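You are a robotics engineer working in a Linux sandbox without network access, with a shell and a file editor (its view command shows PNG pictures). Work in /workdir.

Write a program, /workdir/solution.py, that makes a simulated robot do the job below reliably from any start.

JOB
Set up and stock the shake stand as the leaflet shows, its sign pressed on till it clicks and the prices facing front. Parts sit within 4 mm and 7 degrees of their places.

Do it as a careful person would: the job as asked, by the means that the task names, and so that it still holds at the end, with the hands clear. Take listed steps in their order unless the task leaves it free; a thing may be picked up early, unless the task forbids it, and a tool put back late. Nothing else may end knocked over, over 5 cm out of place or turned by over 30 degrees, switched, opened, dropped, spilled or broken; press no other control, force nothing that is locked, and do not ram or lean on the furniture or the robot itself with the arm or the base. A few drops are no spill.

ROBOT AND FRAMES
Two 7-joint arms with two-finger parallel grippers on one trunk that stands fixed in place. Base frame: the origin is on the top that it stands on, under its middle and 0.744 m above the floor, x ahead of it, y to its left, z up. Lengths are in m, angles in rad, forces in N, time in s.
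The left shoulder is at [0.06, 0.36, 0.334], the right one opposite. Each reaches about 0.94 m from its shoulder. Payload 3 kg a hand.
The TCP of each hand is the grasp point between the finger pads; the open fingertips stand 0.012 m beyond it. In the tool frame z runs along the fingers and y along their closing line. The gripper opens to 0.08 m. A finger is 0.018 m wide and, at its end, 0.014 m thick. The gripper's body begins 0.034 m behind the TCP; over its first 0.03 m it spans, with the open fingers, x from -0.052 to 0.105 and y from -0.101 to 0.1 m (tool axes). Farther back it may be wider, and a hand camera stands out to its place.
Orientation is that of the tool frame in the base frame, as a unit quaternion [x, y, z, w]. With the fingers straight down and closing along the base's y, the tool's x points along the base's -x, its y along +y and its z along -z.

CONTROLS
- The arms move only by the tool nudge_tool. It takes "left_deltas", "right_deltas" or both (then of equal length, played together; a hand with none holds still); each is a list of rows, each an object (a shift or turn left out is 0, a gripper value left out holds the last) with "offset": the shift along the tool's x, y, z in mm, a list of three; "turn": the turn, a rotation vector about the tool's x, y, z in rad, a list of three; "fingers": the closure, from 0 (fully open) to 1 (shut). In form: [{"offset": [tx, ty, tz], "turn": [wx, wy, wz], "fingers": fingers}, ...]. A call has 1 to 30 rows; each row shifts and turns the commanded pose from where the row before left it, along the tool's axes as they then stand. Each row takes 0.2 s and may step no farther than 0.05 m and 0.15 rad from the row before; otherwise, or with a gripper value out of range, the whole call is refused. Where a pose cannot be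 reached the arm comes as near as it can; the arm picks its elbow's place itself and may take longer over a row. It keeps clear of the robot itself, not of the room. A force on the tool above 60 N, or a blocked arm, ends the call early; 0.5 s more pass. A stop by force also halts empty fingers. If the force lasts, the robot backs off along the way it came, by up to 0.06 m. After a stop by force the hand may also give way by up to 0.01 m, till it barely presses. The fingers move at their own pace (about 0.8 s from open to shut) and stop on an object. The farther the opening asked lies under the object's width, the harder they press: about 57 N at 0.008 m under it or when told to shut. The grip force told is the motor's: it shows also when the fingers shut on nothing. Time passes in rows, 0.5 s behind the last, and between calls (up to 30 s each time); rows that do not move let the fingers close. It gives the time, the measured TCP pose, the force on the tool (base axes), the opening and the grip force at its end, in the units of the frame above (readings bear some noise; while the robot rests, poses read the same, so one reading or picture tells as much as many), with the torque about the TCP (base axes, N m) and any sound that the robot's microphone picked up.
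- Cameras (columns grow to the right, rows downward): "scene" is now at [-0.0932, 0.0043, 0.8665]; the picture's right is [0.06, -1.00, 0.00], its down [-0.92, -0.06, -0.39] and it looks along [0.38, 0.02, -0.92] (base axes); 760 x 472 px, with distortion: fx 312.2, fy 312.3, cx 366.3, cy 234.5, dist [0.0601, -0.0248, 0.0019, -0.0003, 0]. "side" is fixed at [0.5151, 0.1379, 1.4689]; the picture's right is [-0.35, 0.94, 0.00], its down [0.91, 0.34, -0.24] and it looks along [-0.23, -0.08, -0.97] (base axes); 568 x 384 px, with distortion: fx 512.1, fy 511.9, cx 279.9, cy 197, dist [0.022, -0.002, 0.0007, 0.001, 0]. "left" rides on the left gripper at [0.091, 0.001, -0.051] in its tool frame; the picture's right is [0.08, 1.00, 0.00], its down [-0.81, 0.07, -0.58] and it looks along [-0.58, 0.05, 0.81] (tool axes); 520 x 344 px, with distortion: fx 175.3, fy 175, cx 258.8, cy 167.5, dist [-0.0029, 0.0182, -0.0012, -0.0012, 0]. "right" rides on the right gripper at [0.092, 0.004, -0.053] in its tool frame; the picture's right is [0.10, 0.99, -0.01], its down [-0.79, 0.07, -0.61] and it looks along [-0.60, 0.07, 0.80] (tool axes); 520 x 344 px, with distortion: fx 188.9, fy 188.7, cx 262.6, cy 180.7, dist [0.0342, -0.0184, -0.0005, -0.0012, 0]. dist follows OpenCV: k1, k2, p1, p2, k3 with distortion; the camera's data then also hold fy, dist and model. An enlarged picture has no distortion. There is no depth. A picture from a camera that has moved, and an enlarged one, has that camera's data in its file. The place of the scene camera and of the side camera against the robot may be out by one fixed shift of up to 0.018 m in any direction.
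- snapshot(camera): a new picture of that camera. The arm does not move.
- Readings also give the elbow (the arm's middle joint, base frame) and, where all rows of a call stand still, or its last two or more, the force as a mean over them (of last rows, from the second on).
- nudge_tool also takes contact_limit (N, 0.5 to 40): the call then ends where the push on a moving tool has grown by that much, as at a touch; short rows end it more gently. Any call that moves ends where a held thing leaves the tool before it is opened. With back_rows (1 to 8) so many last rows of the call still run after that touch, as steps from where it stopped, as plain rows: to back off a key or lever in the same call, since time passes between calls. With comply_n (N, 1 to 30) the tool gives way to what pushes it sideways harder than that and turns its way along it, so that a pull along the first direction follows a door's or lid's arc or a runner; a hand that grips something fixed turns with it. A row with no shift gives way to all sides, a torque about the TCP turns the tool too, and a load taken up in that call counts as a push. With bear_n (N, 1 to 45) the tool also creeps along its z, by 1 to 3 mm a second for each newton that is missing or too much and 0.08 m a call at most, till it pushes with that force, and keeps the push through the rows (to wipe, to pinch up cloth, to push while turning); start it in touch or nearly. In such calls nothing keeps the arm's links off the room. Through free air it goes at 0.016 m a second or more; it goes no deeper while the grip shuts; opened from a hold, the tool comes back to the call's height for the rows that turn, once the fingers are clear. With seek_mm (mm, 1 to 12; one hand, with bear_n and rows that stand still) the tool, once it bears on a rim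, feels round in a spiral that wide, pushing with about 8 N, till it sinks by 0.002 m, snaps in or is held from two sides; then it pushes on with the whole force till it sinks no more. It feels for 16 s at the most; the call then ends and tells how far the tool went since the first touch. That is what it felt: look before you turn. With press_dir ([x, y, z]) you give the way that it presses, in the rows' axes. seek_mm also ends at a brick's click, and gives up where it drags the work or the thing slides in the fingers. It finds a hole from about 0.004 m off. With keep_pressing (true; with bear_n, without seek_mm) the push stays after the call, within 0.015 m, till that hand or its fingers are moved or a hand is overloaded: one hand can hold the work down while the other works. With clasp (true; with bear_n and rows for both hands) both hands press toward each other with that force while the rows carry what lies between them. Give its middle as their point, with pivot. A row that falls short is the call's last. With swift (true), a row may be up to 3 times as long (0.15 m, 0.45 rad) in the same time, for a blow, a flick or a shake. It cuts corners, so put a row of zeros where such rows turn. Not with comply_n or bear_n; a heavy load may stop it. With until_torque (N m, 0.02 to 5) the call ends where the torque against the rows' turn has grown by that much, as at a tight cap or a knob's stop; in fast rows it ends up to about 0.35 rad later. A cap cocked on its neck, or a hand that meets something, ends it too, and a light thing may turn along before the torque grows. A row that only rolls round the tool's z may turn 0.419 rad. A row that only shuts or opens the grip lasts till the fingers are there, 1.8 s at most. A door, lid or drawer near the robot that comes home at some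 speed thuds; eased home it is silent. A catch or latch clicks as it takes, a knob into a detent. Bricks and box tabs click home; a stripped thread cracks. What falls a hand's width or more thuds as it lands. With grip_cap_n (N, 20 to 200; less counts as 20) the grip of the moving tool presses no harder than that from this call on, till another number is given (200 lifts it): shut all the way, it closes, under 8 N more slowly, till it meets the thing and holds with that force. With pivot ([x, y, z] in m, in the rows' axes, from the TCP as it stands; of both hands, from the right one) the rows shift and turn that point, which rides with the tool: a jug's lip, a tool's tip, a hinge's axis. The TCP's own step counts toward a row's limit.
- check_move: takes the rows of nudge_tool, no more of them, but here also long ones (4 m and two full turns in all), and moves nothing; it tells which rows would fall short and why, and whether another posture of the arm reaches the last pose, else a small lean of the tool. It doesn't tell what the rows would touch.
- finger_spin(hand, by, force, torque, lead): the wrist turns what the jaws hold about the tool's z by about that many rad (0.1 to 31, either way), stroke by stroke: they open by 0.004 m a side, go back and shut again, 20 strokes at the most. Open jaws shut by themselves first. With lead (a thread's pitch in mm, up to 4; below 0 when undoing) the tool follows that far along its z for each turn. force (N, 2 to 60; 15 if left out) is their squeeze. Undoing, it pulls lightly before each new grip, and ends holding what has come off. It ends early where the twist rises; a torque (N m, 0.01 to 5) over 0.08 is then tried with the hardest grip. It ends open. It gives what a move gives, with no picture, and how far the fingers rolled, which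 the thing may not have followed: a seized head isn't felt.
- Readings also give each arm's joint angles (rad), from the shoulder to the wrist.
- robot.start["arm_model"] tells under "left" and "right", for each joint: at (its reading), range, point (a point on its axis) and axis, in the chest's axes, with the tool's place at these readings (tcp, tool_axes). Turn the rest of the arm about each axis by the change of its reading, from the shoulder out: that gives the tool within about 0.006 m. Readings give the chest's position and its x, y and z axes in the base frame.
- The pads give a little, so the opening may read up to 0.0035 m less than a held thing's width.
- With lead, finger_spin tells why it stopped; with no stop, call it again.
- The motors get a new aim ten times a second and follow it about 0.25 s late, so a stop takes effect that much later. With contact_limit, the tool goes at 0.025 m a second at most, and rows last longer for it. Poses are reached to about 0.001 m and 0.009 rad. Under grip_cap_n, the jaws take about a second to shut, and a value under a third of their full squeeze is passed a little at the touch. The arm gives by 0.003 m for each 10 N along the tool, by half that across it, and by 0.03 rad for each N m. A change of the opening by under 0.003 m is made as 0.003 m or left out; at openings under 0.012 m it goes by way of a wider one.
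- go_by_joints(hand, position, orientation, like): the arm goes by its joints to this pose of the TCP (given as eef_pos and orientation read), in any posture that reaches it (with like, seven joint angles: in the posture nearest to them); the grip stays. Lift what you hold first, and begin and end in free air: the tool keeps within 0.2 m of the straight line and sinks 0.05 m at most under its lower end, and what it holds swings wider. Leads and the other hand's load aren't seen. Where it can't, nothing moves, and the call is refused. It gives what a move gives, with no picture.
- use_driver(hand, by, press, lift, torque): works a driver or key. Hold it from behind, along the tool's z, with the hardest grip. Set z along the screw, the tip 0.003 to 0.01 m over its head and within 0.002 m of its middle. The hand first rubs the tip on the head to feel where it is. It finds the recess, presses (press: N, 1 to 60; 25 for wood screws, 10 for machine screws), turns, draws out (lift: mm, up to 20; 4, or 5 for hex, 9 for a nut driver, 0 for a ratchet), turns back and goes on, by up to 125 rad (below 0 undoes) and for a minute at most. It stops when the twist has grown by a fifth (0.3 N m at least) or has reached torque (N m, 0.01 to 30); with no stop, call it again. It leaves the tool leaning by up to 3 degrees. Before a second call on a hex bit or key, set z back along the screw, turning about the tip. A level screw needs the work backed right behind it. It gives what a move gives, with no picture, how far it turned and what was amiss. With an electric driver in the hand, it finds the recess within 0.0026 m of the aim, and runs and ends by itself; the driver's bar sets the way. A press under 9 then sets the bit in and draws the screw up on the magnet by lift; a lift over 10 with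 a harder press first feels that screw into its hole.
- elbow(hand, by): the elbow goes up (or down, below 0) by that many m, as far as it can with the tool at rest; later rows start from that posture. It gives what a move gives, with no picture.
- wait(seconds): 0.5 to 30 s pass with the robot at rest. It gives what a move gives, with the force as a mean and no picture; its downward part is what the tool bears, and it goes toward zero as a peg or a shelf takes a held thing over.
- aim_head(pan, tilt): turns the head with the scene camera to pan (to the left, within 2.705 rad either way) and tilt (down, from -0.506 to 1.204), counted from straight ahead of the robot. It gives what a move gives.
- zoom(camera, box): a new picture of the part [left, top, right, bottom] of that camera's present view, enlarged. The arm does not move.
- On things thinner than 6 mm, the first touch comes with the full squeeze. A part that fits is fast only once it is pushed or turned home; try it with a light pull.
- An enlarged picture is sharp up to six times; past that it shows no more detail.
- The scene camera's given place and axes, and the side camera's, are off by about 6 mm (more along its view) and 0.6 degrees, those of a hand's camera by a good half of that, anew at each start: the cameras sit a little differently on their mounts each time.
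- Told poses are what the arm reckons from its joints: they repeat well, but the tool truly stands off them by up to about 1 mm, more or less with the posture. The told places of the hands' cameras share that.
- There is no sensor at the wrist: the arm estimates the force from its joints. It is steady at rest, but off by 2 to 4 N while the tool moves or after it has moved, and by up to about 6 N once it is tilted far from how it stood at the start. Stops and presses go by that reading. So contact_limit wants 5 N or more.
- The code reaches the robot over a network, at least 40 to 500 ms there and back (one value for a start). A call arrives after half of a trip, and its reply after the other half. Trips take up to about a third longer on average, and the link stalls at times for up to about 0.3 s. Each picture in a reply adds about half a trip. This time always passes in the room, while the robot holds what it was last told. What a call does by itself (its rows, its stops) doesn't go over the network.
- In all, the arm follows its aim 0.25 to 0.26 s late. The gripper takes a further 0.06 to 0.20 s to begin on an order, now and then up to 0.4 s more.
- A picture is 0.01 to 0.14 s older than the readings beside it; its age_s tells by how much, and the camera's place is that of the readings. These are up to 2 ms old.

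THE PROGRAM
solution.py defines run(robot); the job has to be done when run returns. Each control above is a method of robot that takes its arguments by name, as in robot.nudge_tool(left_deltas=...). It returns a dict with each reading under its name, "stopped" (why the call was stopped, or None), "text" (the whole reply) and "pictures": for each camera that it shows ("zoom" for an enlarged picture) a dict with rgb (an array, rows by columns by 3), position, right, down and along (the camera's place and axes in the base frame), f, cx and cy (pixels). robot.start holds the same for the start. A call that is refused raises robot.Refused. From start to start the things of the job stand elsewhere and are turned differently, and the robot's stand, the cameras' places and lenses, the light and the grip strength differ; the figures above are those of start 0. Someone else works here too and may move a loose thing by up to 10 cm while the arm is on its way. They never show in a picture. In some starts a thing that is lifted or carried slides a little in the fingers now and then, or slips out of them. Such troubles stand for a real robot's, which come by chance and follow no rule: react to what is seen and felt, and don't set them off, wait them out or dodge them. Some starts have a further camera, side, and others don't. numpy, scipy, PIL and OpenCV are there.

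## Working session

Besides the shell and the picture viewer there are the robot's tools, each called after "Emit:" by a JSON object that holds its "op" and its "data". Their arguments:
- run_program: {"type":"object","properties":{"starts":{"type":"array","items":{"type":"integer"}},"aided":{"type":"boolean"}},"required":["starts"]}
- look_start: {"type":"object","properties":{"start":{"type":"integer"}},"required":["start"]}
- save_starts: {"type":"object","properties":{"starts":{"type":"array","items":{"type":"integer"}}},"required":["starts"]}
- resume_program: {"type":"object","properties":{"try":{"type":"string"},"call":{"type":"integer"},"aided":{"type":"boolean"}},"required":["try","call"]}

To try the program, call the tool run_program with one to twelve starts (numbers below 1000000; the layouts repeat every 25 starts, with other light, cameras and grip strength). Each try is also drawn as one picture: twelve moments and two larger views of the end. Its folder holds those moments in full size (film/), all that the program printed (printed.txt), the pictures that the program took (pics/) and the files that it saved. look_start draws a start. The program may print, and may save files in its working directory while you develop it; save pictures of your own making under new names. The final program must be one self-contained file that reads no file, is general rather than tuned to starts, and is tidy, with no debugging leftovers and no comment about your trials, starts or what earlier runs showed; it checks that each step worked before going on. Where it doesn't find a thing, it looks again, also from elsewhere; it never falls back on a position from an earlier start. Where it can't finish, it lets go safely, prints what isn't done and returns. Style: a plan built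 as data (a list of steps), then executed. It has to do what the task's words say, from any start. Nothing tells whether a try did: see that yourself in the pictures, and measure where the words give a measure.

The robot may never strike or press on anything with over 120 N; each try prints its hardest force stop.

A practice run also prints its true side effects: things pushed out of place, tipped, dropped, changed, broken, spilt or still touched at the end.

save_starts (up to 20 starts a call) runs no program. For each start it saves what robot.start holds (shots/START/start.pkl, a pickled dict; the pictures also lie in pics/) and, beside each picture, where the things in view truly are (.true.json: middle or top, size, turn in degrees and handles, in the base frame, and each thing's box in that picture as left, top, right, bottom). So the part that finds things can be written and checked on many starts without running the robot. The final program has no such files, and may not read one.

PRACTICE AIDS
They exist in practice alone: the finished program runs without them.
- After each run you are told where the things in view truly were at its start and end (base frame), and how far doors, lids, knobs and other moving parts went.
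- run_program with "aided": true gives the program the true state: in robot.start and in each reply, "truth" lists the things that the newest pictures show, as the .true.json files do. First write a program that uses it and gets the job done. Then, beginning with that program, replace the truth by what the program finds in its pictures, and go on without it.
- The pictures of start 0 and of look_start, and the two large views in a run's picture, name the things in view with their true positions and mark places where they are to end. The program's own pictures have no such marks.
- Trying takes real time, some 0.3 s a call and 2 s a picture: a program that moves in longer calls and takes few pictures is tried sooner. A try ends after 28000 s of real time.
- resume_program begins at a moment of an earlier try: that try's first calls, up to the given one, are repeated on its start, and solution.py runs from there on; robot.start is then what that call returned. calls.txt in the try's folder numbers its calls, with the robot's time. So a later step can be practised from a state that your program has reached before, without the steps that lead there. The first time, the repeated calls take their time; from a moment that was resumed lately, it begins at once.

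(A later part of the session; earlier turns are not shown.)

```bash
cd /workdir && cat src/30_solids.py src/40_views.py src/45_things.py
```

```text
# ---------------------------------------------------------------------------
# Solids, and the shapes of the robot's body and hands
# ---------------------------------------------------------------------------

@dataclass
class Solid:
    """A box, or a cylinder about its z axis, given by its middle and half sizes."""
    pose: np.ndarray
    half: np.ndarray
    round: bool = False

    def placed(self, pose, scale=1.0):
        own = self.pose.copy()
        own[:3, 3] *= scale
        return Solid(pose @ own, self.half * scale, self.round)

    def grown(self, margin):
        return Solid(self.pose, self.half + margin, self.round)

    def points(self, spacing=0.025):
        """Points spread over the solid."""
        xs, ys, zs = (np.linspace(-h, h, int(2 * h / spacing) + 2) for h in self.half)
        if self.round:
            ring = np.linspace(0, 2 * np.pi, 10, endpoint=False)
            grid = [(self.half[0] * np.cos(a), self.half[0] * np.sin(a), z) for a in ring for z in zs]
        else:
            grid = list(itertools.product(xs, ys, zs))
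        return apply(self.pose, grid)


def box(xs, ys, zs):
    """A box from its spans in mm."""
    spans = np.array([xs, ys, zs], float) * MM
    return Solid(shift(*spans.mean(axis=1)), np.ptp(spans, axis=1) / 2)


def drum(radius, zs, x=0, y=0):
    """An upright cylinder from its measures in mm."""
    solid = box((x - radius, x + radius), (y - radius, y + radius), zs)
    solid.round = True
    return solid


class Obstacles:
    """Many solids, stacked for fast queries."""

    def __init__(self, solids):
        self.axes = np.array([s.pose[:3, :3] for s in solids], np.float32).reshape(-1, 3, 3)
        self.offsets = np.array([s.pose[:3, 3] @ s.pose[:3, :3] for s in solids], np.float32).reshape(-1, 3)
        self.half = np.array([s.half for s in solids], np.float32).reshape(-1, 3)
        self.round = np.array([s.round for s in solids], bool)

    def local(self, points):
        flat = np.asarray(points, np.float32).reshape(-1, 3)
        return [flat @ self.axes[:, :, k].T - self.offsets[:, k] for k in range(3)]

    def distance(self, points):
        """Signed distance from each point to the nearest solid."""
        x, y, z = self.local(points)
        x[:, self.round] = np.hypot(x[:, self.round], y[:, self.round])
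        y[:, self.round] = 0
        x, y, z = (np.abs(v) - self.half[:, k] for k, v in enumerate((x, y, z)))
        outside = np.sqrt(sum(np.maximum(v, 0) ** 2 for v in (x, y, z)))
        inside = np.minimum(np.maximum(np.maximum(x, y), z), 0)
        return (outside + inside).min(axis=1, initial=9.0).reshape(np.shape(points)[:-1])

    def hide(self, eye, points, depth=0.0):
        """Which points the solids, taken smaller by depth all round, hide from the eye."""
        ends, origin = self.local(points), self.local(eye)
        ways = [end - o for end, o in zip(ends, origin)]
        half = self.half - depth
        enter, leave = np.zeros_like(ways[0]), np.ones_like(ways[0])
        for k in range(3):
            way = np.where(np.abs(ways[k]) < 1e-9, 1e-9, ways[k])
            a, b = (-half[:, k] - origin[k]) / way, (half[:, k] - origin[k]) / way
            enter, leave = np.maximum(enter, np.minimum(a, b)), np.minimum(leave, np.maximum(a, b))
        square = np.maximum(ways[0] ** 2 + ways[1] ** 2, 1e-12)
        nearest = -(origin[0] * ways[0] + origin[1] * ways[1]) / square
        spread = nearest ** 2 - (origin[0] ** 2 + origin[1] ** 2 - half[:, 0] ** 2) / square
        spread = np.sqrt(np.maximum(spread, 0))
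        enter = np.where(self.round, np.maximum(enter, nearest - spread), enter)
        leave = np.where(self.round, np.minimum(leave, nearest + spread), leave)
        return (leave > enter).any(axis=1)


def ball_grid(xs, ys, zs, radius):
    return [(x, y, z, radius) for x in xs for y in ys for z in zs]


# Balls (x, y, z, radius) in the tool frame: the gripper's body, the block on it and its camera.
HAND_BALLS = MM * np.array(
    ball_grid([0], np.linspace(-83, 83, 9), [-53, -71, -90], 20)
    + ball_grid([-14, 14], np.linspace(-96, 96, 13), [-39], 5)
    + ball_grid([-48], [-12, 0, 12], [-49, -63, -77], 5) + ball_grid([-34], [-9, 9], [-52], 7)
    + [(92, 0, -66, 22), (66, 0, -78, 10), (45, 0, -86, 12)], float)

FINGER_SWEEP = MM * np.array(ball_grid([0], np.linspace(-45, 45, 7), [0], 12)
                             + ball_grid([0], np.linspace(-55, 55, 7), [-22], 12), float)

HAND_SOLIDS = [box((-20, 20), (-102, 102), (-106, -34)), box((-52, -28), (-16, 16), (-81, -45))]
CAMERA_SOLIDS = [box((74, 110), (-18, 18), (-84, -48)), box((20, 80), (-7, 7), (-98, -66))]


def finger_balls(opening):
    finger = np.array(ball_grid([-7, 0, 7], [2, 12], [10, 3, -4], 2)
                      + ball_grid([-5, 5], [17], [-14], 5) + ball_grid([-4, 4], [19], [-27], 7), float) * MM
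    finger[:, 1] += opening / 2
    return np.concatenate([finger, finger * [1, -1, 1, 1]])


def finger_solids(opening):
    gap = opening / 2 / MM
    return [box(xs, (side * (gap + near), side * (gap + far)), zs) for side in (-1, 1)
            for xs, near, far, zs in (((-9, 9), 0, 15, (-6, 12)), ((-10, 10), 8, 21, (-14, -6)),
                                      ((-11, 11), 12, 27, (-34, -14)))]


def feet_solids(arms):
    foot = (drum(75, (0, 45)), drum(60, (0, 260)),
            box((-155, -10), (-95, 95), (0, 45)), box((-140, 0), (-65, 65), (0, 140)))
    return [solid.placed(shift(*arm.shoulder[:2])) for arm in arms for solid in foot]


def trunk_solids(arms):
    """The head's pole and the feet of the arms."""
    lean = shift(z=0.1) @ turn(y=-0.23)
    return [drum(60, (0, 60)), box((-130, 62), (-25, 25), (50, 112)), drum(25, (0, 850)).placed(lean),
            *feet_solids(arms)]


# ---------------------------------------------------------------------------
# Pictures, and edges in them
# ---------------------------------------------------------------------------

class View:
    """A picture with its camera. The mount is the camera's true pose against the told one."""

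    def __init__(self, camera, picture, mount, covers=()):
        self.camera, self.rgb, self.covers = camera, picture["rgb"], list(covers)
        self.told = shift(*picture["position"])
        axes = np.array([picture["right"], picture["down"], picture["along"]]).T
        self.told[:3, :3] = Rotation.from_matrix(axes).as_matrix()
        self.pose = self.told @ mount
        self.focal = np.array([picture["f"], picture.get("fy", picture["f"])])
        self.centre = np.array([picture["cx"], picture["cy"]])
        self.lens = np.array(picture.get("dist", np.zeros(5)), float)
        self.size = np.array(self.rgb.shape[1::-1])
        self.image = self.rgb.astype(np.float32)

    @cached_property
    def grain(self):
        """The contrast that the picture shows where there is no edge."""
        slopes = ndimage.gaussian_filter(self.image, (2.5, 0.8, 0), order=(0, 1, 0))
        return 0.1 + np.percentile(np.sqrt((slopes ** 2).mean(axis=2)), 40)

    @property
    def eye(self):
        return self.pose[:3, 3]

    def pixels(self, local):
        """Pixels of points given in the camera's frame."""
        x, y = (local[..., k] / np.maximum(local[..., 2], 1e-3) for k in (0, 1))
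        k1, k2, p1, p2, _ = self.lens
        square = np.minimum(x * x + y * y, ((self.size / 1.8 / self.focal) ** 2).sum())
        radial = 1 + k1 * square + k2 * square ** 2
        bent = (x * radial + 2 * p1 * x * y + p2 * (square + 2 * x * x),
                y * radial + 2 * p2 * x * y + p1 * (square + 2 * y * y))
        return np.stack(bent, axis=-1) * self.focal + self.centre

    def project(self, points):
        return self.pixels(apply(inverse(self.pose), points))

    def rays(self, pixels):
        matrix = np.array([[self.focal[0], 0, self.centre[0]], [0, self.focal[1], self.centre[1]], [0, 0, 1]])
        flat = cv2.undistortPoints(np.array(pixels, float).reshape(-1, 1, 2), matrix, self.lens)[:, 0]
        return np.c_[flat, np.ones(len(flat))] @ self.pose[:3, :3].T

    def frames(self, points, border=2):
        """Which points fall within the picture."""
        local = apply(inverse(self.pose), points)
        pixels = self.pixels(local)
        return (local[..., 2] > 0.01) & ((pixels >= border) & (pixels <= self.size - 1 - border)).all(axis=-1)

    def shows(self, points, solids=(), depth=0.0):
        """Which points are within the picture and hidden neither by the robot nor by the solids."""
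        return self.frames(points) & ~Obstacles([*self.covers, *solids]).hide(self.eye, points, depth)

    def sample(self, pixels, image=None):
        """Colours at an array of pixels with two or more axes before the last."""
        grid = pixels.reshape(len(pixels), -1, 2).astype(np.float32)
        colours = cv2.remap(self.image if image is None else image, grid, None, cv2.INTER_LINEAR,
                            borderMode=cv2.BORDER_REPLICATE)
        return colours.reshape(pixels.shape[:-1] + colours.shape[2:])

    def colours(self, points):
        return self.sample(self.project(points))


PIECE = 7.0


def outline(*corners, closed=False, piece=PIECE):
    """Cuts a polyline (mm) into short pieces, each given by its two ends (m)."""
    corners = np.array(corners + corners[:1] if closed else corners, float)
    pieces = []
    for a, b in zip(corners, corners[1:]):
        stops = np.linspace(a, b, max(1, round(np.linalg.norm(b - a) / piece)) + 1)
        pieces += zip(stops, stops[1:])
    return np.array(pieces) * MM


def rectangle(xs, ys, z, piece=PIECE):
    corners = (xs[0], ys[0], z), (xs[1], ys[0], z), (xs[1], ys[1], z), (xs[0], ys[1], z)
    return outline(*corners, closed=True, piece=piece)


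class EdgeScan:
    """The contrast in a view across pieces of edge, in steps up to a reach (m) to both sides."""

    def __init__(self, view, pieces, reach):
        ends = view.project(pieces)
        along = ends[:, 1] - ends[:, 0]
        across = unit(along[:, ::-1] * [1, -1])
        pixel = apply(inverse(view.pose), pieces.mean(axis=1))[:, 2] / view.focal[0]
        self.step = np.maximum(pixel, 0.2 * MM)
        stride = (self.step / pixel)[:, None]
        self.middles, self.normals = view.project(pieces.mean(axis=1)), across / stride
        self.span = int(np.ceil(reach / self.step.min())) + 3
        steps = np.arange(-self.span, self.span + 1)
        grid = (self.middles[:, None, None] + steps[:, None, None] * (across * stride)[:, None, None]
                + np.linspace(-0.42, 0.42, 9)[:, None] * along[:, None, None])
        profile = view.sample(grid).mean(axis=2)
        self.slopes = ndimage.gaussian_filter1d(profile, 0.8, axis=1, order=1, mode="nearest")
        self.contrast = np.sqrt((self.slopes ** 2).mean(axis=2))
        self.contrast[~((grid[:, :, 4] >= 1) & (grid[:, :, 4] <= view.size - 2)).all(axis=2)] = 0
        before, here, after = self.contrast[:, :-2], self.contrast[:, 1:-1], self.contrast[:, 2:]
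        peak = (here > before) & (here >= after) & (here > 2.5 * view.grain) & (before > 0) & (after > 0)
        self.offsets = steps[1:-1] + 0.5 * peak * (before - after) / np.minimum(before - 2 * here + after, -1e-6)
        self.strength = peak * here ** 2 / (here ** 2 + (5 * view.grain) ** 2)

    def nearest(self, offsets, width):
        """For each piece, the likeliest edge near its offset (steps), and that edge's weight."""
        away = np.abs(self.offsets - offsets[:, None]) / np.maximum(width / self.step, 0.5)[:, None]
        best = np.arange(len(away)), (self.strength * np.exp(-0.5 * away ** 2)).argmax(axis=1)
        return self.offsets[best], self.strength[best] * (away[best] < 2.5)

    def score(self, offsets, width):
        """How well the pieces lie on edges when they are displaced by offsets (tries, pieces)."""
        blur = max(width / np.median(self.step), 0.8)
        steps = np.arange(-int(3 * blur), int(3 * blur) + 1)
        ridge = ndimage.grey_dilation(self.strength, structure=-0.25 * (steps[None] / blur) ** 2)
        columns = np.clip(np.rint(offsets).astype(int) + self.span - 1, 0, ridge.shape[1] - 1)
        return ridge[np.arange(len(ridge)), columns].sum(axis=-1)


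# ---------------------------------------------------------------------------
# The things of the job, in mm at their nominal size. Each has its origin in
# the middle of its underside, its width along x and its front toward -y.
# ---------------------------------------------------------------------------

FLOOR = 14.4
LANES = (-60.0, 0.0, 60.0)
ROWS = {"back": 30.6, "front": -23.4}
PANEL_SLOT = 71.55
TICKET_SLOT = -71.3
TRAY_MIDDLE = 3.6
CLIP_DEPTH = 12.0
RACK_FLOOR = 6.0
HALF_TURN = turn(z=np.pi)

# The leaflet's sheet (x to the right, y up the page), its drawing from above, and the caps in that.
SHEET = shift(0, -0.0975, 0.006) @ turn(x=np.radians(60))
DRAWING = ((60, 142), (11, 79.5))
DRAWN_LANES = (75.5, 100.7, 126)
DRAWN_ROWS = {"back": 56.5, "front": 35}


@dataclass
class Shape:
    solids: list
    edges: np.ndarray
    height: float
    turns: int = 1
    flanks: tuple = ()

    def symmetries(self):
        return [turn(z=2 * np.pi * k / self.turns) for k in range(self.turns)]

    def edges_seen_from(self, eye):
        """The edges, with the outlines of round flanks as an eye in the shape's frame sees them."""
        edges = [self.edges]
        for (radius, low, high), side in itertools.product(self.flanks, (-1, 1)):
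            angle = np.arctan2(eye[1], eye[0]) + side * np.arccos(min(1.0, radius * MM / np.hypot(*eye[:2])))
            foot = radius * np.cos(angle), radius * np.sin(angle)
            edges.append(outline((*foot, low), (*foot, high)))
        return np.concatenate(edges)


def plate_edges(x, y, low, high, corner=0.0):
    """The edges of an upright plate of half width x and half thickness y, with rounded top corners."""
    arc = [(x - corner * (1 - np.cos(a)), high - corner * (1 - np.sin(a)))
           for a in np.linspace(0, np.pi / 2, 5 if corner else 1)]
    rim = [(x, low), *arc, *[(-u, v) for u, v in arc[::-1]], (-x, low)]
    edges = [outline(*[(u, side, v) for u, v in rim], closed=True) for side in (-y, y)]
    edges += [outline((u, -0.8 * y, v), (u, 0.8 * y, v), piece=y / 2) for u, v in rim if v == low or not corner]
    return np.concatenate(edges)


def ring(radius, z):
    angles = np.linspace(0, 2 * np.pi, 28, endpoint=False)
    return outline(*[(radius * np.cos(a), radius * np.sin(a), z) for a in angles], closed=True)


def base_edges():
    edges = [outline((-93.9, -50.5, 48), (-93.9, 78.6, 48), (93.9, 78.6, 48), (93.9, -50.5, 48)),
             outline((-88.7, -50.5, 48), (-88.7, 57.7, 48), (88.7, 57.7, 48), (88.7, -50.5, 48)),
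             outline((-93.9, -61.3, 26), (-93.9, -80.3, 26), (93.9, -80.3, 26), (93.9, -61.3, 26)),
             rectangle((-93.9, 93.9), (-61.3, -50.5), 40), rectangle((-88.7, 88.7), (-50.5, 57.7), FLOOR)]
    edges += [outline((x, 78.6, FLOOR), (x, 78.6, 48)) for x in (-93.9, 93.9)]
    edges += [rectangle((x - 25.1, x + 25.1), (-75.3, -67.3), 26) for x in LANES]
    return np.concatenate(edges)


def rack_edges():
    edges = [rectangle((-150, 150), (-72, 72), z) for z in (0, 18)]
    return np.concatenate(edges + [outline((x, y, 0), (x, y, 18)) for x in (-150, 150) for y in (-72, 72)])


SHAPES = {
    "base": Shape([box((-100, 100), (-83, 83), (0, FLOOR)), box((-93.9, 93.9), (57.7, 78.6), (0, 48)),
                   box((-93.9, 93.9), (-61.3, -50.5), (0, 40)), box((-93.9, 93.9), (-80.3, -60), (0, 26)),
                   box((-93.9, -88.7), (-50.5, 70), (0, 48)), box((88.7, 93.9), (-50.5, 70), (0, 48))],
                  base_edges(), 48),
    "rack": Shape([box((-150, 150), (-72, 72), (0, 18))], rack_edges(), 18, 2),
    "panel": Shape([box((-88, 88), (-1.5, 1.5), (0, 150))], plate_edges(88, 1.5, 0, 150), 150, 2),
    "sign": Shape([box((-92, 92), (-5, 5), (0, 15)), box((-92, 92), (-2, 2), (0, 58))],
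                  np.concatenate([plate_edges(92, 2, 15, 58), plate_edges(92, 5, 0, 15)]), 58, 2),
    "divider": Shape([box((-60, 60), (-1.5, 1.5), (0, 58))], plate_edges(60, 1.5, 0, 58, 13), 58, 2),
    "ticket": Shape([box((-23, 23), (-2, 2), (0, 42))], plate_edges(23, 2, 0, 42), 42),
    "bottle": Shape([drum(25, (0, 90)), drum(21, (0, 100)), drum(17, (0, 124))], ring(17, 124), 124, 12,
                    flanks=((25, 8, 80), (17, 109, 123))),
    "leaflet": Shape([box((-210, 210), (0, 297), (-150, -0.5)).placed(SHEET)],
                     apply(SHEET, np.concatenate([rectangle((-210, 210), (0, 297), 0, 20), rectangle(*DRAWING, 0)])),
                     265),
}


@dataclass
class Spot:
    """A place on a support or on the table. The way out (mm) has its first corner just over the place's mouth."""
    offset: np.ndarray
    support: object = None
    way_out: tuple = ((0, 0, 15),)

    @property
    def pose(self):
        return self.support.pose @ self.offset if self.support else self.offset

    @property
    def ideal(self):
        """The pose that the spot has when its support stands just right."""
        return self.support.spot.ideal @ self.offset if self.clips else self.pose

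    @property
    def clips(self):
        return bool(self.support) and self.support.kind == "panel"

    @property
    def corners(self):
        return apply(turn(z=yaw_of(self.support.pose) if self.support else 0), self.way_out) * MM


@dataclass(eq=False)
class Thing:
    kind: str
    pose: np.ndarray
    spot: Spot = None
    origin: Spot = None
    flavour: int = None
    seat: str = None
    clicked: bool = False
    tried: tuple = ()

    @property
    def shape(self):
        return SHAPES[self.kind]

    @property
    def support(self):
        return self.spot and self.spot.support

    @property
    def stack(self):
        """The thing and all that is under it, from the table up."""
        return [*self.support.stack, self] if self.support else [self]

    def solids(self, scale, pose=None):
        return [solid.placed(self.pose if pose is None else pose, scale) for solid in self.shape.solids]


def assembly(things, scale):
    """One shape for things that move together, in the frame of the first."""
    solids, edges = [], []
    for thing in things:
        own = inverse(things[0].pose) @ thing.pose
        own[:3, 3] /= scale
        solids += [solid.placed(own) for solid in thing.shape.solids]
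        edges.append(apply(own, thing.shape.edges))
    return Shape(solids, np.concatenate(edges), things[0].shape.height, flanks=things[0].shape.flanks)
```

```bash
cd /workdir && cat src/47_fit.py src/48_find.py src/50_rig.py
```

```text
# ---------------------------------------------------------------------------
# Fitting shapes to the edges in pictures
# ---------------------------------------------------------------------------

def spread(x=0.0, y=0.0, z=0.0, lean=0.0, roll=0.0, yaw=0.0, size=0.0):
    """How unsure a thing's pose is along its own axes (mm, degrees), and its size (a share)."""
    return np.array([x * MM, y * MM, z * MM, *np.radians([lean, roll, yaw]), size])


def moved(pose, scale, change):
    """The matrix that takes a shape's points into the room after a change of its pose and size."""
    return pose @ small_motion(change) @ np.diag([scale * (1 + change[6])] * 3 + [1])


class Match:
    """The pieces of a shape's edges that a view shows, paired with edges in the picture."""

    def __init__(self, view, shape, placing, solids, reach):
        self.view = view
        scale = np.linalg.norm(placing[:3, 0])
        pieces = shape.edges_seen_from(apply(np.linalg.inv(placing), view.eye))
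        own = [solid.placed(placing @ np.diag([1 / scale] * 3 + [1]), scale) for solid in shape.solids]
        ends = apply(placing, pieces)
        lengths = np.linalg.norm(np.diff(view.project(ends), axis=1)[:, 0], axis=1)
        shown = view.shows(ends.mean(axis=1), own + list(solids), 0.0003) & (lengths > 0.6)
        self.points = pieces[shown].mean(axis=1)
        self.scan = EdgeScan(view, ends[shown], reach) if shown.sum() >= 6 else None
        self.found = self.weights = None

    def offsets(self, placing, camera=None):
        """How far the pieces lie across their scanned places, in steps, for another placing."""
        camera = self.view.pose if camera is None else camera
        pixels = self.view.pixels(apply(inverse(camera) @ placing, self.points))
        return ((pixels - self.scan.middles) * self.scan.normals).sum(axis=1)

    def slopes(self, pose, scale, spreads, change):
        """By how many steps each piece moves when the pose changes by each of its spreads."""
        now = self.offsets(moved(pose, scale, change))
        return np.array([self.offsets(moved(pose, scale, change + 0.1 * step)) - now for step in np.diag(spreads)]) / 0.1

    def pair(self, placing, width):
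        self.found, self.weights = self.scan.nearest(self.offsets(placing), width)

    def misses(self, placing, camera=None):
        """The weighted distances of the pieces from their paired edges."""
        blur = np.maximum(0.3 * MM / self.scan.step, 0.5)
        return (self.offsets(placing, camera) - self.found) * self.weights / blur


def solve(misses, spreads, start=None):
    """The values, each within about its spread of zero, that make the misses least; outliers count little."""
    free = np.flatnonzero(spreads)
    values = np.zeros(len(spreads)) if start is None else start.copy()
    for _ in range(3):
        now = misses(values)
        slopes = np.array([(misses(values + step) - now) / 1e-3 for step in 1e-3 * np.diag(spreads)[free]]).T
        step = np.zeros(len(free))
        for softness in (9.0, 3.0, 1.0, 1.0):
            weighted = slopes.T / (1 + (now + slopes @ step) ** 2 / softness)
            step = -np.linalg.solve(weighted @ slopes + np.eye(len(free)),
                                    weighted @ now + values[free] / spreads[free])
        values[free] += step * spreads[free]
    return values


def search(matches, pose, scale, spreads):
    """The change of pose, within about three spreads, that lays most of the shape on edges."""
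    slopes = [match.slopes(pose, scale, spreads, np.zeros(7)) for match in matches]
    travel = np.concatenate([s * match.scan.step for match, s in zip(matches, slopes)], axis=1)
    sways, ways = np.linalg.eigh(travel @ travel.T / travel.shape[1])
    sways = np.sqrt(np.maximum(sways, 1e-14))
    chance = np.random.default_rng(0)
    tries = np.zeros((1, 7))
    for sway in np.geomspace(1.4 * sways.max(), min(0.15 * MM, sways.max()), 7):
        kept, tries = tries, np.repeat(tries, 2400 // len(tries), axis=0)
        widths = np.minimum(sway / sways, 1.4) * chance.choice([0.3, 1.0], size=(len(tries), 7))
        tries = np.concatenate([kept, tries + (chance.normal(size=tries.shape) * widths) @ ways.T * (spreads > 0)])
        scores = sum(m.scan.score(tries @ s, max(0.3 * sway, 0.3 * MM)) for m, s in zip(matches, slopes))
        tries = tries[np.argsort(0.2 * (tries ** 2).sum(axis=1) - scores)[:30]]
    return tries[0] * spreads


@dataclass
class Fit:
    """A fitted pose and size, with the share of the shape's shown edges that the pictures bear out.

    Firmness is that share among the edges that tell the place along the least certain axis.
    """
    pose: np.ndarray
    scale: float
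    share: float = 0.0
    firmness: float = 0.0
    matches: tuple = ()


def fit(views, shape, pose, scale, spreads, solids=()):
    """Fits a shape to the views, starting from a pose that is unsure by the spreads."""
    def matched(change, reach):
        matches = [Match(view, shape, moved(pose, scale, change), solids, reach) for view in views]
        return [match for match in matches if match.scan]

    extent = np.abs(shape.edges).max()
    matches = matched(np.zeros(7), 0.002 + 3 * np.linalg.norm([*spreads[:3], *(0.7 * extent * spreads[3:])]))
    if not matches:
        return Fit(pose, scale)
    change = search(matches, pose, scale, spreads)
    matches = matched(change, 0.005)
    if not matches:
        return Fit(pose, scale)
    for width in (0.9 * MM, 0.5 * MM, 0.35 * MM):
        for match in matches:
            match.pair(moved(pose, scale, change), width)
        change = solve(lambda c: np.concatenate([m.misses(moved(pose, scale, c)) for m in matches]),
                       spreads, change)
    borne_out = np.concatenate([match.weights for match in matches]) > 0.3
    telling = np.abs(np.concatenate([match.slopes(pose, scale, spreads, change) for match in matches], axis=1))[:3]
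    firmness = min(row @ borne_out / row.sum() for row in telling if row.any())
    return Fit(pose @ small_motion(change), scale * (1 + change[6]), borne_out.mean(), firmness, matches)


def calibrate(matches, pose, scale, mounts):
    """From matches of the base seen from many sides: its pose, its size and the cameras' mounts."""
    cameras = sorted({match.view.camera for match in matches})

    def mount(values, camera):
        return mounts[camera] @ small_motion(values[7 + 6 * cameras.index(camera):])

    def misses(values):
        sags = values[7 + 6 * len(cameras):].reshape(-1, 3)
        return np.concatenate([m.misses(moved(pose, scale, values),
                                        shift(*sag) @ m.view.told @ mount(values, m.view.camera))
                               for m, sag in zip(matches, sags)])

    spreads = np.concatenate([spread(20, 20, 15, 0, 0, 5, 0.08), *[spread(3, 3, 3, 0.4, 0.4, 0.4)[:6]] * len(cameras),
                              [0.15 * MM] * 3 * len(matches)])
    values = solve(misses, spreads, solve(lambda v: misses(v) / 8, spreads))
    return (pose @ small_motion(values), scale * (1 + values[6]),
            {**mounts, **{camera: mount(values, camera) for camera in cameras}})


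# ---------------------------------------------------------------------------
# Finding things anywhere on the table by their tones
# ---------------------------------------------------------------------------

TONES = ("dark", "pale", "warm", "green")
WORK_AREA = np.array([(0.0, 0.72), (-0.85, 0.8)])


def grid(xs, ys, zs):
    return np.stack(np.meshgrid(xs, ys, zs, indexing="ij"), axis=-1).reshape(-1, 3)


def log_colour(view, points, solids=()):
    """The logarithm of the middle colour of those points that the view shows, or None."""
    points = points[view.shows(points, solids, 1.5 * MM)]
    return np.log(np.median(view.colours(points[:, None])[:, 0], axis=0) + 8) if len(points) else None


def bare_table(view):
    return log_colour(view, grid(np.linspace(0.1, 0.5, 21), np.linspace(-0.45, 0.45, 45), [0.0]))


def tones(view, solids=()):
    """How dark, pale, warm and green each pixel is against the table; zero where the solids or the robot show."""
    red, green, blue = np.moveaxis(np.log(cv2.GaussianBlur(view.image, (0, 0), 0.8) + 8) - bare_table(view), 2, 0)
    layers = np.dstack([np.clip(-(red + green + blue) / 2.1, 0, 1), np.clip(blue / 0.25, -1, 1),
                        np.clip((red - np.minimum(green, blue)) / 0.35, -0.2, 1),
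                        np.clip((green - np.maximum(red, blue)) / 0.15, 0, 1)])
    columns, rows = view.size // 4
    rays = view.rays(grid(np.arange(rows), np.arange(columns), [0])[:, 1::-1] * 4 + 1.5)
    rays /= np.maximum(-rays[:, 2:], 0.05)
    hidden = (Obstacles(view.covers).hide(view.eye, view.eye + rays * (view.eye[2] - 0.12))
              | Obstacles(solids).hide(view.eye, view.eye + rays * view.eye[2]))
    return np.float32(layers * cv2.resize(np.float32(~hidden).reshape(rows, columns), view.size.tolist())[..., None])


def marks(*groups):
    """Points and their weights for each tone, from groups of (tone, weight in all, pieces of outline)."""
    return np.array([(*piece.mean(axis=0), *(weight / len(pieces) * (tone == name) for name in TONES))
                     for tone, weight, pieces in groups for piece in pieces])


def frame(x, y, z, piece=35):
    return rectangle((-x, x), (-y, y), z, piece)


MARKS = {
    "base": marks(("dark", 0.8, frame(90, 75, 28)), ("dark", 0.2, frame(45, 35, 20)),
                  ("dark", -1, frame(122, 108, 20))),
    "rack": marks(("warm", 0.8, frame(138, 62, 14)), ("warm", -0.8, frame(166, 90, 10)),
                  ("green", 0.3, frame(80, 2, 45))),
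    "bottle": marks(("warm", 0.7, ring(9, 120)[::4]), ("warm", 0.3, outline((0, 0, 20), (0, 0, 55))),
                    ("warm", -0.7, ring(28, 124)[::2]), ("warm", -0.3, ring(45, 35)[::3])),
    "leaflet": marks(("pale", 0.4, apply(SHEET, rectangle((-198, 198), (8, 262), 0, 55))),
                     ("dark", -0.6, apply(SHEET, rectangle((-198, 198), (8, 262), 0, 55))),
                     ("pale", -0.3, apply(SHEET, rectangle((-225, 225), (-15, 312), 0, 55))),
                     ("dark", 0.4, apply(SHEET, rectangle((70, 132), (20, 70), 0, 25))),
                     ("dark", 0.1, apply(SHEET, rectangle((-120, -90), (25, 55), 0, 30))),
                     ("dark", 0.2, apply(SHEET, rectangle((-180, -130), (200, 225), 0, 25)))),
}


def placings(values, height):
    """Matrices that stand a shape on the table, from rows of x, y, yaw and size."""
    x, y, yaw, size = values.T
    matrices = np.tile(np.eye(4), (len(values), 1, 1))
    matrices[:, :3, :3] = Rotation.from_rotvec(np.outer(yaw, UP)).as_matrix() * size[:, None, None]
    matrices[:, 0, 3], matrices[:, 1, 3], matrices[:, 2, 3] = x, y, height
    return matrices


def hunt(views, kind, height, scale, solids=(), count=1, area=WORK_AREA):
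    """The likeliest places of upright things of a kind, clear of the solids: (likeness, pose, size), best first."""
    points, weights = MARKS[kind][:, :3], MARKS[kind][:, 3:]
    layers = [np.pad(tones(view, solids)[1:-1, 1:-1], ((1, 1), (1, 1), (0, 0))) for view in views]

    def likeness(values):
        placed = placings(values, height)
        return sum((view.sample(view.pixels(carried_points(inverse(view.pose) @ placed, points)), layer)
                    * weights).sum(axis=(1, 2)) for view, layer in zip(views, layers)) / len(views)

    reach = np.abs(points[:, :2]).max(axis=0).min()
    step, turning = reach / 5, SHAPES[kind].turns <= 2
    values = grid(*(np.arange(*span, step) for span in area), np.arange(0, 2 * np.pi, 0.3) if turning else [0])
    values = np.c_[values, np.full(len(values), scale)]
    scores = np.concatenate([likeness(part) for part in np.array_split(values, len(values) // 2000 + 1)])
    chance, found = np.random.default_rng(0), []
    for _ in range(count):
        best = values[np.argsort(-scores)[:40]]
        for share in np.geomspace(1, 0.1, 5):
            tries = np.repeat(best, 20, axis=0)
            tries += chance.normal(size=tries.shape) * share * [step, step, 0.2 * turning, 0.03]
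            tries[:, 3] = np.clip(tries[:, 3], 0.91 * scale, 1.09 * scale)
            best = tries[np.argsort(-likeness(tries))[:40]]
        x, y, yaw, size = best[0]
        found.append((likeness(best[:1])[0], shift(x, y, height) @ turn(z=yaw), size))
        scores[np.hypot(values[:, 0] - x, values[:, 1] - y) < 1.1 * reach] = -np.inf
    return sorted(found, key=lambda place: -place[0])


# ---------------------------------------------------------------------------
# The robot's controls
# ---------------------------------------------------------------------------

FULL_OPENING = 0.08


class Rig:
    """Calls the robot and keeps its latest readings."""

    def __init__(self, robot):
        self.robot = robot
        self.readings = robot.start
        self.arms = {hand: Arm(hand, robot.start) for hand in HANDS}
        self.trunk = Obstacles(trunk_solids(self.arms.values()))
        self.feet = Obstacles(feet_solids(self.arms.values()))
        self.aims = {hand: self.pose(hand) for hand in HANDS}
        self.sounds = ""

    def call(self, control, **arguments):
        try:
            reply = getattr(self.robot, control)(**arguments)
        except self.robot.Refused as refusal:
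            raise NoWay(f"{control} was refused: {refusal}") from refusal
        if "left_eef_pos" in reply:
            self.readings = reply
        self.sounds += str(reply.get("heard") or "")
        return reply

    def pose(self, hand):
        pose = shift(*self.readings[f"{hand}_eef_pos"])
        pose[:3, :3] = Rotation.from_quat(self.readings[f"{hand}_orientation"]).as_matrix()
        return pose

    def joints(self, hand):
        return np.array(self.readings[f"{hand}_joint angles"])

    def opening(self, hand):
        return self.readings[f"{hand}_opening"]

    def force(self, hand):
        return np.array(self.readings[f"{hand}_contact_force"])

    @staticmethod
    def rows(start, poses, speed):
        """Rows that lead through the poses at about that speed."""
        rows = []
        for pose in poses:
            distance, angle = gap_between(start, pose)
            count = int(max(distance / (0.2 * speed), angle / 0.12)) + 1
            stages = [blend(start, pose, k / count) for k in range(count + 1)]
            for a, b in zip(stages, stages[1:]):
                step = inverse(a) @ b
                rows.append({"offset": (step[:3, 3] / MM).tolist(), "turn": rotation_vector(step).tolist()})
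            start = pose
        return rows

    def nudge(self, hand, rows, **options):
        return self.call("nudge_tool", **{f"{hand}_deltas": rows}, **options)

    def glide(self, hand, *poses, speed=0.1, **options):
        """Moves the tool straight through the poses; tells whether nothing stopped it."""
        rows = self.rows(self.aims[hand], poses, speed) + [{}]
        for first in range(0, len(rows), 30):
            if self.nudge(hand, rows[first:first + 30], **options)["stopped"]:
                self.aims[hand] = self.pose(hand)
                return False
        return self.arrived(hand, poses[-1])

    def arrived(self, hand, aim):
        distance, angle = gap_between(self.pose(hand), aim)
        there = distance < 0.004 and angle < 0.03
        self.aims[hand] = aim if there else self.pose(hand)
        return there

    def swing(self, hand, goal, halvings=3):
        """Moves straight by the joints, in legs that keep the tool near a line; tells whether it kept to them."""
        arm, start = self.arms[hand], self.joints(hand)
        poses = arm.frames(np.linspace(start, goal, 13))[:, 7]
        track, end = poses[:, :3, 3], poses[-1]
        bulge = np.linalg.norm(track - np.linspace(track[0], track[-1], 13), axis=1).max()
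        if not halvings or (bulge < 0.15 and track[:, 2].min() > track[[0, -1], 2].min() - 0.035):
            with suppress(NoWay):
                reply = self.call("go_by_joints", hand=hand, position=end[:3, 3].tolist(), like=goal.tolist(),
                                  orientation=Rotation.from_matrix(end[:3, :3]).as_quat().tolist())
                if not self.arrived(hand, end) and reply["stopped"]:
                    raise Trouble(f"the {hand} arm was stopped: {reply['stopped']}")
                return self.stands_like(hand, goal)
        if halvings:
            return self.swing(hand, (start + goal) / 2, halvings - 1) and self.swing(hand, goal, halvings - 1)
        return self.glide(hand, *poses[4::4]) and self.stands_like(hand, goal)

    def stands_like(self, hand, joints):
        """Whether all the arm's links are close to where that posture has them."""
        here, there = Arm.balls(self.arms[hand].frames([self.joints(hand), joints]))
        return np.linalg.norm(here - there, axis=1).max() < 0.06

    def set_opening(self, hand, opening, **options):
        closure = float(np.clip(1 - opening / FULL_OPENING, 0, 1))
        self.nudge(hand, [{"fingers": closure}, {}], **options)
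```

```bash
cd /workdir && cat src/60_motion.py src/65_scene.py
```

```text
# ---------------------------------------------------------------------------
# Free space and paths
# ---------------------------------------------------------------------------

SELF_GAP = 0.012
FOLD_GAP = 0.035
LINK_GAP = 0.012
TRAVEL_GAP = 0.022
CRUISE = 0.14
JOINT_WEIGHT = np.array([1.0, 1.0, 0.8, 0.8, 0.5, 0.5, 0.25])
LINK_RADII = LINK_BALLS[:, 4] * MM


def ball_gaps(points_a, radii_a, points_b, radii_b):
    """Least gap between two sets of balls, for each posture."""
    square = ((points_a ** 2).sum(-1)[..., :, None] + (points_b ** 2).sum(-1)[..., None, :]
              - 2 * points_a @ np.swapaxes(points_b, -1, -2))
    return (np.sqrt(np.maximum(square, 0)) - radii_a[:, None] - radii_b).min(axis=(-1, -2))


class Space:
    """The room that one arm has, with a given load, among given solids."""

    def __init__(self, rig, hand, solids, load=(), other_joints=None):
        self.arm = rig.arms[hand]
        self.things, self.trunk, self.feet = Obstacles(solids), rig.trunk, rig.feet
        self.bare = np.concatenate([HAND_BALLS, FINGER_SWEEP])
        balls = np.concatenate([self.bare, *[np.pad(solid.points(), ((0, 0), (0, 1))) for solid in load]])
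        self.points, self.radii = balls[:, :3], balls[:, 3]
        other = other_hand(hand)
        frames = rig.arms[other].frames(rig.joints(other) if other_joints is None else other_joints)
        other_balls = np.concatenate([HAND_BALLS[HAND_BALLS[:, 3] > 0.015], [[0, 0, -0.03, 0.06]]])
        self.other_points = np.concatenate([Arm.balls(frames)[0], apply(frames[0, 7], other_balls[:, :3])])
        self.other_radii = np.concatenate([LINK_RADII, other_balls[:, 3]])

    def hand_gap(self, poses):
        """Gap from the hand and its load to the things, for each tool pose."""
        points = carried_points(np.reshape(poses, (-1, 4, 4)), self.points)
        return (self.things.distance(points) - self.radii).min(axis=1)

    def finger_gap(self, poses, opening):
        """Gap from the bare hand, at that opening, to the things."""
        balls = np.concatenate([HAND_BALLS, finger_balls(opening)])
        return (self.things.distance(carried_points(poses, balls[:, :3])) - balls[:, 3]).min(axis=1)

    def hand_trunk_gap(self, poses):
        points = carried_points(np.reshape(poses, (-1, 4, 4)), self.points)
        return (self.trunk.distance(points) - self.radii).min(axis=1)

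    def link_gaps(self, frames):
        """Gaps from the links to the things, and from the arm to the rest of the robot."""
        links, hand = Arm.balls(frames), carried_points(frames[:, 7], self.points)
        number = LINK_BALLS[:, 0]
        moving, wrist, shoulder = number >= 3, number >= 5, number <= 2
        far_from_hand = (number <= 4) | ((number == 5) & (LINK_BALLS[:, 3] < -100))
        to_things = (self.things.distance(links[:, moving]) - LINK_RADII[moving]).min(axis=1)
        to_robot = np.minimum.reduce([
            (self.trunk.distance(links[:, moving]) - LINK_RADII[moving]).min(axis=1),
            ball_gaps(links[:, wrist], LINK_RADII[wrist], links[:, shoulder], LINK_RADII[shoulder]),
            ball_gaps(hand, self.radii, links[:, far_from_hand], LINK_RADII[far_from_hand]),
            ball_gaps(links, LINK_RADII, self.other_points, self.other_radii) - 0.015,
            ball_gaps(hand, self.radii, self.other_points, self.other_radii) - 0.015])
        return to_things, to_robot

    def fold_gap(self, frames):
        """Gap from the forearm and the bare hand to the shoulder and the arms' feet."""
        links, number = Arm.balls(frames), LINK_BALLS[:, 0]
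        points = np.concatenate([links[:, number >= 5], carried_points(frames[:, 7], self.bare[:, :3])], axis=1)
        radii = np.concatenate([LINK_RADII[number >= 5], self.bare[:, 3] + 0.01])
        return np.minimum(ball_gaps(points, radii, links[:, number <= 2], LINK_RADII[number <= 2]),
                          (self.feet.distance(points) - radii).min(axis=1))

    def travel_room(self, joints):
        """How much more room each posture has than free travel needs."""
        frames = self.arm.frames(joints)
        to_things, to_robot = self.link_gaps(frames)
        return np.minimum.reduce([np.minimum(to_things, self.hand_gap(frames[:, 7])) - TRAVEL_GAP,
                                  np.minimum(to_robot, self.hand_trunk_gap(frames[:, 7])) - SELF_GAP,
                                  self.fold_gap(frames) - FOLD_GAP])

    def postures(self, pose):
        """Unlike postures in which the arm has room to reach a pose."""
        if self.hand_trunk_gap(pose)[0] < SELF_GAP:
            return []
        joints = self.arm.postures(pose)
        joints = joints[np.unique(np.round(joints / 0.2), axis=0, return_index=True)[1]]
        return joints[np.isfinite(self.strain(joints))] if len(joints) else []

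    def best_posture(self, poses, near, joints):
        """The best way from one of the postures through a chain of close poses: its cost and its last posture."""
        if self.hand_trunk_gap(poses).min() < SELF_GAP:
            return np.inf, None
        strain = np.zeros(len(joints))
        for pose in poses:
            if len(joints):
                joints, reached = self.arm.follow(joints, pose)
                strain = np.maximum(strain, self.strain(joints))
                keep = reached & np.isfinite(strain)
                joints, strain = joints[keep], strain[keep]
        if len(joints):
            keep = self.travel_room(joints) > -0.006
            joints, strain = joints[keep], strain[keep]
        if not len(joints):
            return np.inf, None
        cost = strain + 0.25 * joints[:, 2] ** 2 + 0.1 * joints[:, 0] ** 2 + 0.06 * joints[:, 4] ** 2
        if near is not None:
            cost = cost + 0.25 * np.linalg.norm((joints - near) * JOINT_WEIGHT, axis=1)
        return cost.min(), joints[np.argmin(cost)]

    def strain(self, joints):
        """A cost that grows as a posture nears an obstacle, a joint's end or a stretched arm."""
        frames = self.arm.frames(joints)
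        to_things, to_robot = self.link_gaps(frames)
        spare = np.array([(to_things - LINK_GAP) / 0.025, (to_robot - SELF_GAP) / 0.02,
                          (self.fold_gap(frames) - FOLD_GAP) / 0.025,
                          self.arm.slack(joints) / 0.17, (joints[:, 3] - 0.75) / 0.4])
        return np.where(spare.min(axis=0) < 0, np.inf, [1.5, 1.5, 2, 4.5, 1.5] @ np.maximum(1 - spare, 0) ** 2)

    def passes(self, a, b, need):
        count = int(np.abs((b - a) * JOINT_WEIGHT).sum() / 0.05) + 2
        samples = np.linspace(a, b, count)
        return all(self.travel_room(part).min() >= need for part in (samples[::6], samples))

    def path(self, start, goal):
        """Postures that lead from start to goal by straight joint moves, or None."""
        need = min(0.0, self.travel_room(np.array([start, goal])).min() - 0.002)
        trees = [self.raised(end, need) for end in (start, goal)]
        for up, down in sorted(itertools.product(*trees), key=self.crossing_cost):
            if self.passes(up[-1], down[-1], need):
                return self.shortened(up, need) + self.shortened(down, need)[::-1]
        chance = np.random.default_rng(0)
        for attempt in range(1500):
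            centre = start + (goal - start) * chance.random()
            aim = centre + chance.normal(size=7) * (0.4 + attempt / 700)
            aim = np.clip(aim, self.arm.low + 0.15, self.arm.high - 0.15)
            if self.travel_room(aim)[0] < 0.01:
                continue
            grown = [self.grow(tree, aim, need) for tree in trees]
            if all(grown):
                return self.shortened(trees[0][-1] + trees[1][-1][-2::-1], need)
        return None

    def crossing_cost(self, routes):
        """Prefers to cross between two routes' ends above the height of the bottles, and no higher than that."""
        tools = self.arm.frames([route[-1] for route in routes])[:, 7]
        lowest = (carried_points(tools, self.points)[..., 2] - self.radii).min(axis=1)
        far = np.linalg.norm(tools[0, :2, 3] - tools[1, :2, 3]) > 0.05
        return sum(map(len, routes)) + 100 * far * np.maximum(CRUISE - lowest, 0).sum()

    def raised(self, joints, need):
        """Routes that lift the tool straight up from a posture."""
        routes = [[joints]]
        for _ in range(4):
            last = routes[-1][-1]
            (higher,), (reached,) = self.arm.follow(last, shift(z=0.06) @ self.arm.tool(last))
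            if not reached or self.arm.slack(higher) < 2 * JOINT_SLACK or not self.passes(last, higher, need):
                break
            routes.append(routes[-1] + [higher])
        return routes

    def grow(self, routes, aim, need):
        """Extends the nearest route toward the aim; tells whether it got there."""
        route = min(routes, key=lambda r: np.linalg.norm((r[-1] - aim) * JOINT_WEIGHT))
        for share in (1.0, 0.5, 0.2):
            end = route[-1] + (aim - route[-1]) * share
            if self.passes(route[-1], end, need):
                routes.append(route + [end])
                return share == 1.0
        return False

    def shortened(self, route, need):
        short, at = [route[0]], 0
        while at < len(route) - 1:
            at = next(k for k in range(len(route) - 1, at, -1)
                      if k == at + 1 or self.passes(route[at], route[k], need))
            short.append(route[at])
        return short


def other_hand(hand):
    return HANDS[1 - HANDS.index(hand)]


# ---------------------------------------------------------------------------
# What is known of the table, and looking at it
# ---------------------------------------------------------------------------

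PARKED = np.array([-1.2, -0.3, 0.0, 2.1, 0.0, 1.3, 0.0])
LOOK_TILT = 0.35
EVERYWHERE = (-2000, 2000)
WALL = box((-5, 2000), EVERYWHERE, EVERYWHERE)


def direction(azimuth, elevation):
    azimuth, elevation = np.radians([azimuth, elevation])
    return np.array([np.cos(azimuth) * np.cos(elevation), np.sin(azimuth) * np.cos(elevation), np.sin(elevation)])


def directions(azimuths, elevations, pose=np.eye(4)):
    """Ways to look from, in degrees; the azimuths count from the pose's x axis."""
    heading = np.degrees(yaw_of(pose))
    return [direction(heading + azimuth, elevation) for elevation in elevations for azimuth in azimuths]


class Scene:
    """The things found so far, the cameras that look at them and the arms' ways between them."""

    def __init__(self, rig):
        self.rig = rig
        self.scale, self.table = 1.0, -0.005
        self.things = []
        self.held = {}
        self.stock = {}
        self.furniture = [WALL.placed(shift(0.6))]
        self.unexplored = [box(EVERYWHERE, EVERYWHERE, (-100, 300))]
        self.mounts = {hand: np.eye(4) for hand in HANDS}
        self.viewfinders = {hand: View(hand, rig.call("snapshot", camera=hand)["pictures"][hand], np.eye(4))
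                            for hand in HANDS}
        self.brackets = {hand: inverse(rig.pose(hand)) @ self.viewfinders[hand].told for hand in HANDS}

    def imagined(self):
        """A copy in which the things can be moved in thought."""
        scene = copy(self)
        scene.things = deepcopy(self.things)
        return scene

    def every(self, kind):
        return [thing for thing in self.things if thing.kind == kind]

    def the(self, kind):
        return self.every(kind)[0]

    def spot(self, support, place, own_turn, way_out):
        """A spot on a support, given in the mm of that thing's shape."""
        return Spot(shift(*np.multiply(place, self.scale * MM)) @ own_turn, support, way_out)

    def resting_on(self, support):
        """The things that a support carries, also by way of each other."""
        direct = [thing for thing in self.things if thing.support is support]
        return direct + [higher for thing in direct for higher in self.resting_on(thing)]

    def correct(self, thing, pose):
        """Takes a thing to be at another pose, with all that it carries."""
        change = pose @ inverse(thing.pose)
        for part in [thing, *self.resting_on(thing)]:
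            part.pose = change @ part.pose
        for hand, (part, grip) in self.held.items():
            if part is thing:
                self.held[hand] = part, replace(grip, pose=inverse(pose) @ self.rig.pose(hand))

    def follow_hands(self):
        for hand, (part, grip) in self.held.items():
            part.pose = self.rig.pose(hand) @ inverse(grip.pose)

    def points(self, *things):
        self.follow_hands()
        return np.concatenate([solid.points(0.04) for thing in things for solid in thing.solids(self.scale)])

    def solids(self, without=()):
        self.follow_hands()
        return [solid for thing in self.things if thing not in without for solid in thing.solids(self.scale)]

    def room(self):
        """The table, the furniture, and whatever may stand to the left and right of the job's things."""
        ys = self.points(*self.things)[:, 1] / MM if self.things else np.array(EVERYWHERE)
        sides = (max(ys.max(), 250) + 130, 3000), (-3000, min(ys.min(), -350) - 130)
        return [box(EVERYWHERE, EVERYWHERE, (-100, self.table / MM)), *self.furniture, *self.unexplored,
                *[box((100, 2000), side, (0, 220)) for side in sides]]

    def space(self, hand, other_joints=None):
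        part, grip = self.held.get(hand, (None, None))
        load = part.solids(self.scale, inverse(grip.pose)) if part else ()
        return Space(self.rig, hand, self.room() + self.solids([part]), load, other_joints)

    def is_at(self, hand, joints):
        return np.abs(self.rig.joints(hand) - joints).max() < 0.05

    def travel(self, hand, joints):
        """Takes an arm to a posture by a free way, and seeks a new way if the arm strays from it."""
        for _ in range(3):
            route = [] if self.is_at(hand, joints) else self.space(hand).path(self.rig.joints(hand), joints)
            if route is not None and all(self.rig.swing(hand, posture) for posture in route[1:]):
                return
        raise NoWay(f"the {hand} arm has no free way")

    def clear_for(self, hand):
        """Parks the other arm, unless it holds something."""
        if other_hand(hand) not in self.held:
            self.travel(other_hand(hand), PARKED)

    def covers(self, camera):
        """The parts of the robot that may stand in a camera's way."""
        solids = trunk_solids(self.rig.arms.values())
        for hand, arm in self.rig.arms.items():
            parts = HAND_SOLIDS + finger_solids(self.rig.opening(hand))
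            if hand != camera:
                parts = parts + CAMERA_SOLIDS
            solids += [part.grown(2 * MM).placed(self.rig.pose(hand)) for part in parts]
            balls = zip(Arm.balls(arm.frames(self.rig.joints(hand)))[0], LINK_BALLS)
            solids += [Solid(shift(*middle), np.full(3, ball[4] * MM), True) for middle, ball in balls
                       if hand != camera or ball[0] < 5]
        return solids

    def picture(self, hand, points=None, margin=0.012):
        """A new view from a hand's camera: the whole picture, or one enlarged to the points."""
        if points is None:
            picture = self.rig.call("snapshot", camera=hand)["pictures"][hand]
        else:
            finder = self.viewfinders[hand]
            finder.pose = self.rig.pose(hand) @ self.brackets[hand] @ self.mounts[hand]
            pixels = finder.project(points)
            pad = margin * finder.focal[0] / np.linalg.norm(points - finder.eye, axis=1).mean()
            low, high = np.clip([pixels.min(axis=0) - pad, pixels.max(axis=0) + pad], 0, finder.size)
            half = finder.size / 2 * np.clip(((high - low) / finder.size).max(), 1 / 6, 1)
            middle = np.clip((low + high) / 2, half, finder.size - half)
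            corners = np.concatenate([middle - half, middle + half]).tolist()
            picture = self.rig.call("zoom", camera=hand, box=corners)["pictures"]["zoom"]
        return View(hand, picture, self.mounts[hand], self.covers(hand))

    def viewpoints(self, hand, points, ways, distance, hiding=(), rolls=8):
        """Postures from which the hand's camera sees the points: (cost, joints, camera pose), best first."""
        other = other_hand(hand)
        space, found = self.space(hand, None if other in self.held else PARKED), []
        middle = (points.min(axis=0) + points.max(axis=0)) / 2
        holder = [solid.placed(self.rig.pose(other)) for solid in HAND_SOLIDS + CAMERA_SOLIDS if other in self.held]
        in_the_way = Obstacles([*hiding, *holder, *trunk_solids(self.rig.arms.values())])
        for way in ways:
            hidden = in_the_way.hide(middle + distance * way, points, 0.5 * MM).mean()
            if hidden > 0.8:
                continue
            eye = (shift(*middle) @ turn(z=np.arctan2(way[1], way[0])) @ turn(y=np.arccos(way[2]))
                   @ shift(z=distance) @ FINGERS_DOWN)
            for roll in np.linspace(0, 2 * np.pi, rolls, endpoint=False):
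                tool = eye @ turn(z=roll) @ turn(y=LOOK_TILT) @ shift(*-self.brackets[hand][:3, 3])
                if space.hand_gap(tool)[0] > TRAVEL_GAP:
                    cost, joints = space.best_posture([tool], self.rig.joints(hand), space.postures(tool))
                    if joints is not None:
                        found.append((cost + 6 * hidden, joints, tool @ self.brackets[hand]))
        return sorted(found, key=lambda viewpoint: viewpoint[0])

    def view_from(self, hand, joints, points=None, margin=0.012):
        self.clear_for(hand)
        if hand not in self.held and self.rig.opening(hand) < 0.07:
            self.rig.set_opening(hand, FULL_OPENING)
        self.travel(hand, joints)
        self.rig.call("wait", seconds=0.5)
        return self.picture(hand, points, margin)

    def look_at(self, points, ways, distance=0.25, hiding=(), margin=0.012):
        """Takes a free hand's camera to where it sees the points from one of the ways."""
        hands = sorted((hand for hand in HANDS if hand not in self.held), key=lambda hand: (
            np.linalg.norm(points.mean(axis=0) - self.rig.arms[hand].shoulder) + 0.2 * self.is_at(hand, PARKED)))
        for farther, hand in itertools.product((0.0, 0.1, 0.2), hands):
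            for _, joints, _ in self.viewpoints(hand, points, ways, distance + farther, hiding)[:2]:
                with suppress(NoWay):
                    return self.view_from(hand, joints, points, margin)
        raise NoWay("the cameras find no place to look from")

    def measure(self, thing, views, spreads, least=0.6, firmness=0.3):
        """Fits a thing's pose to the views; tells whether it is there. Only the base is fitted without its load."""
        load = [thing] if thing.kind == "base" else [thing, *self.resting_on(thing)]
        solids = self.solids(load)
        found = fit(views, assembly(load, self.scale), thing.pose, self.scale, spreads, solids)
        there = found.share >= least and found.firmness >= firmness
        if there:
            self.correct(thing, found.pose)
        return there
```

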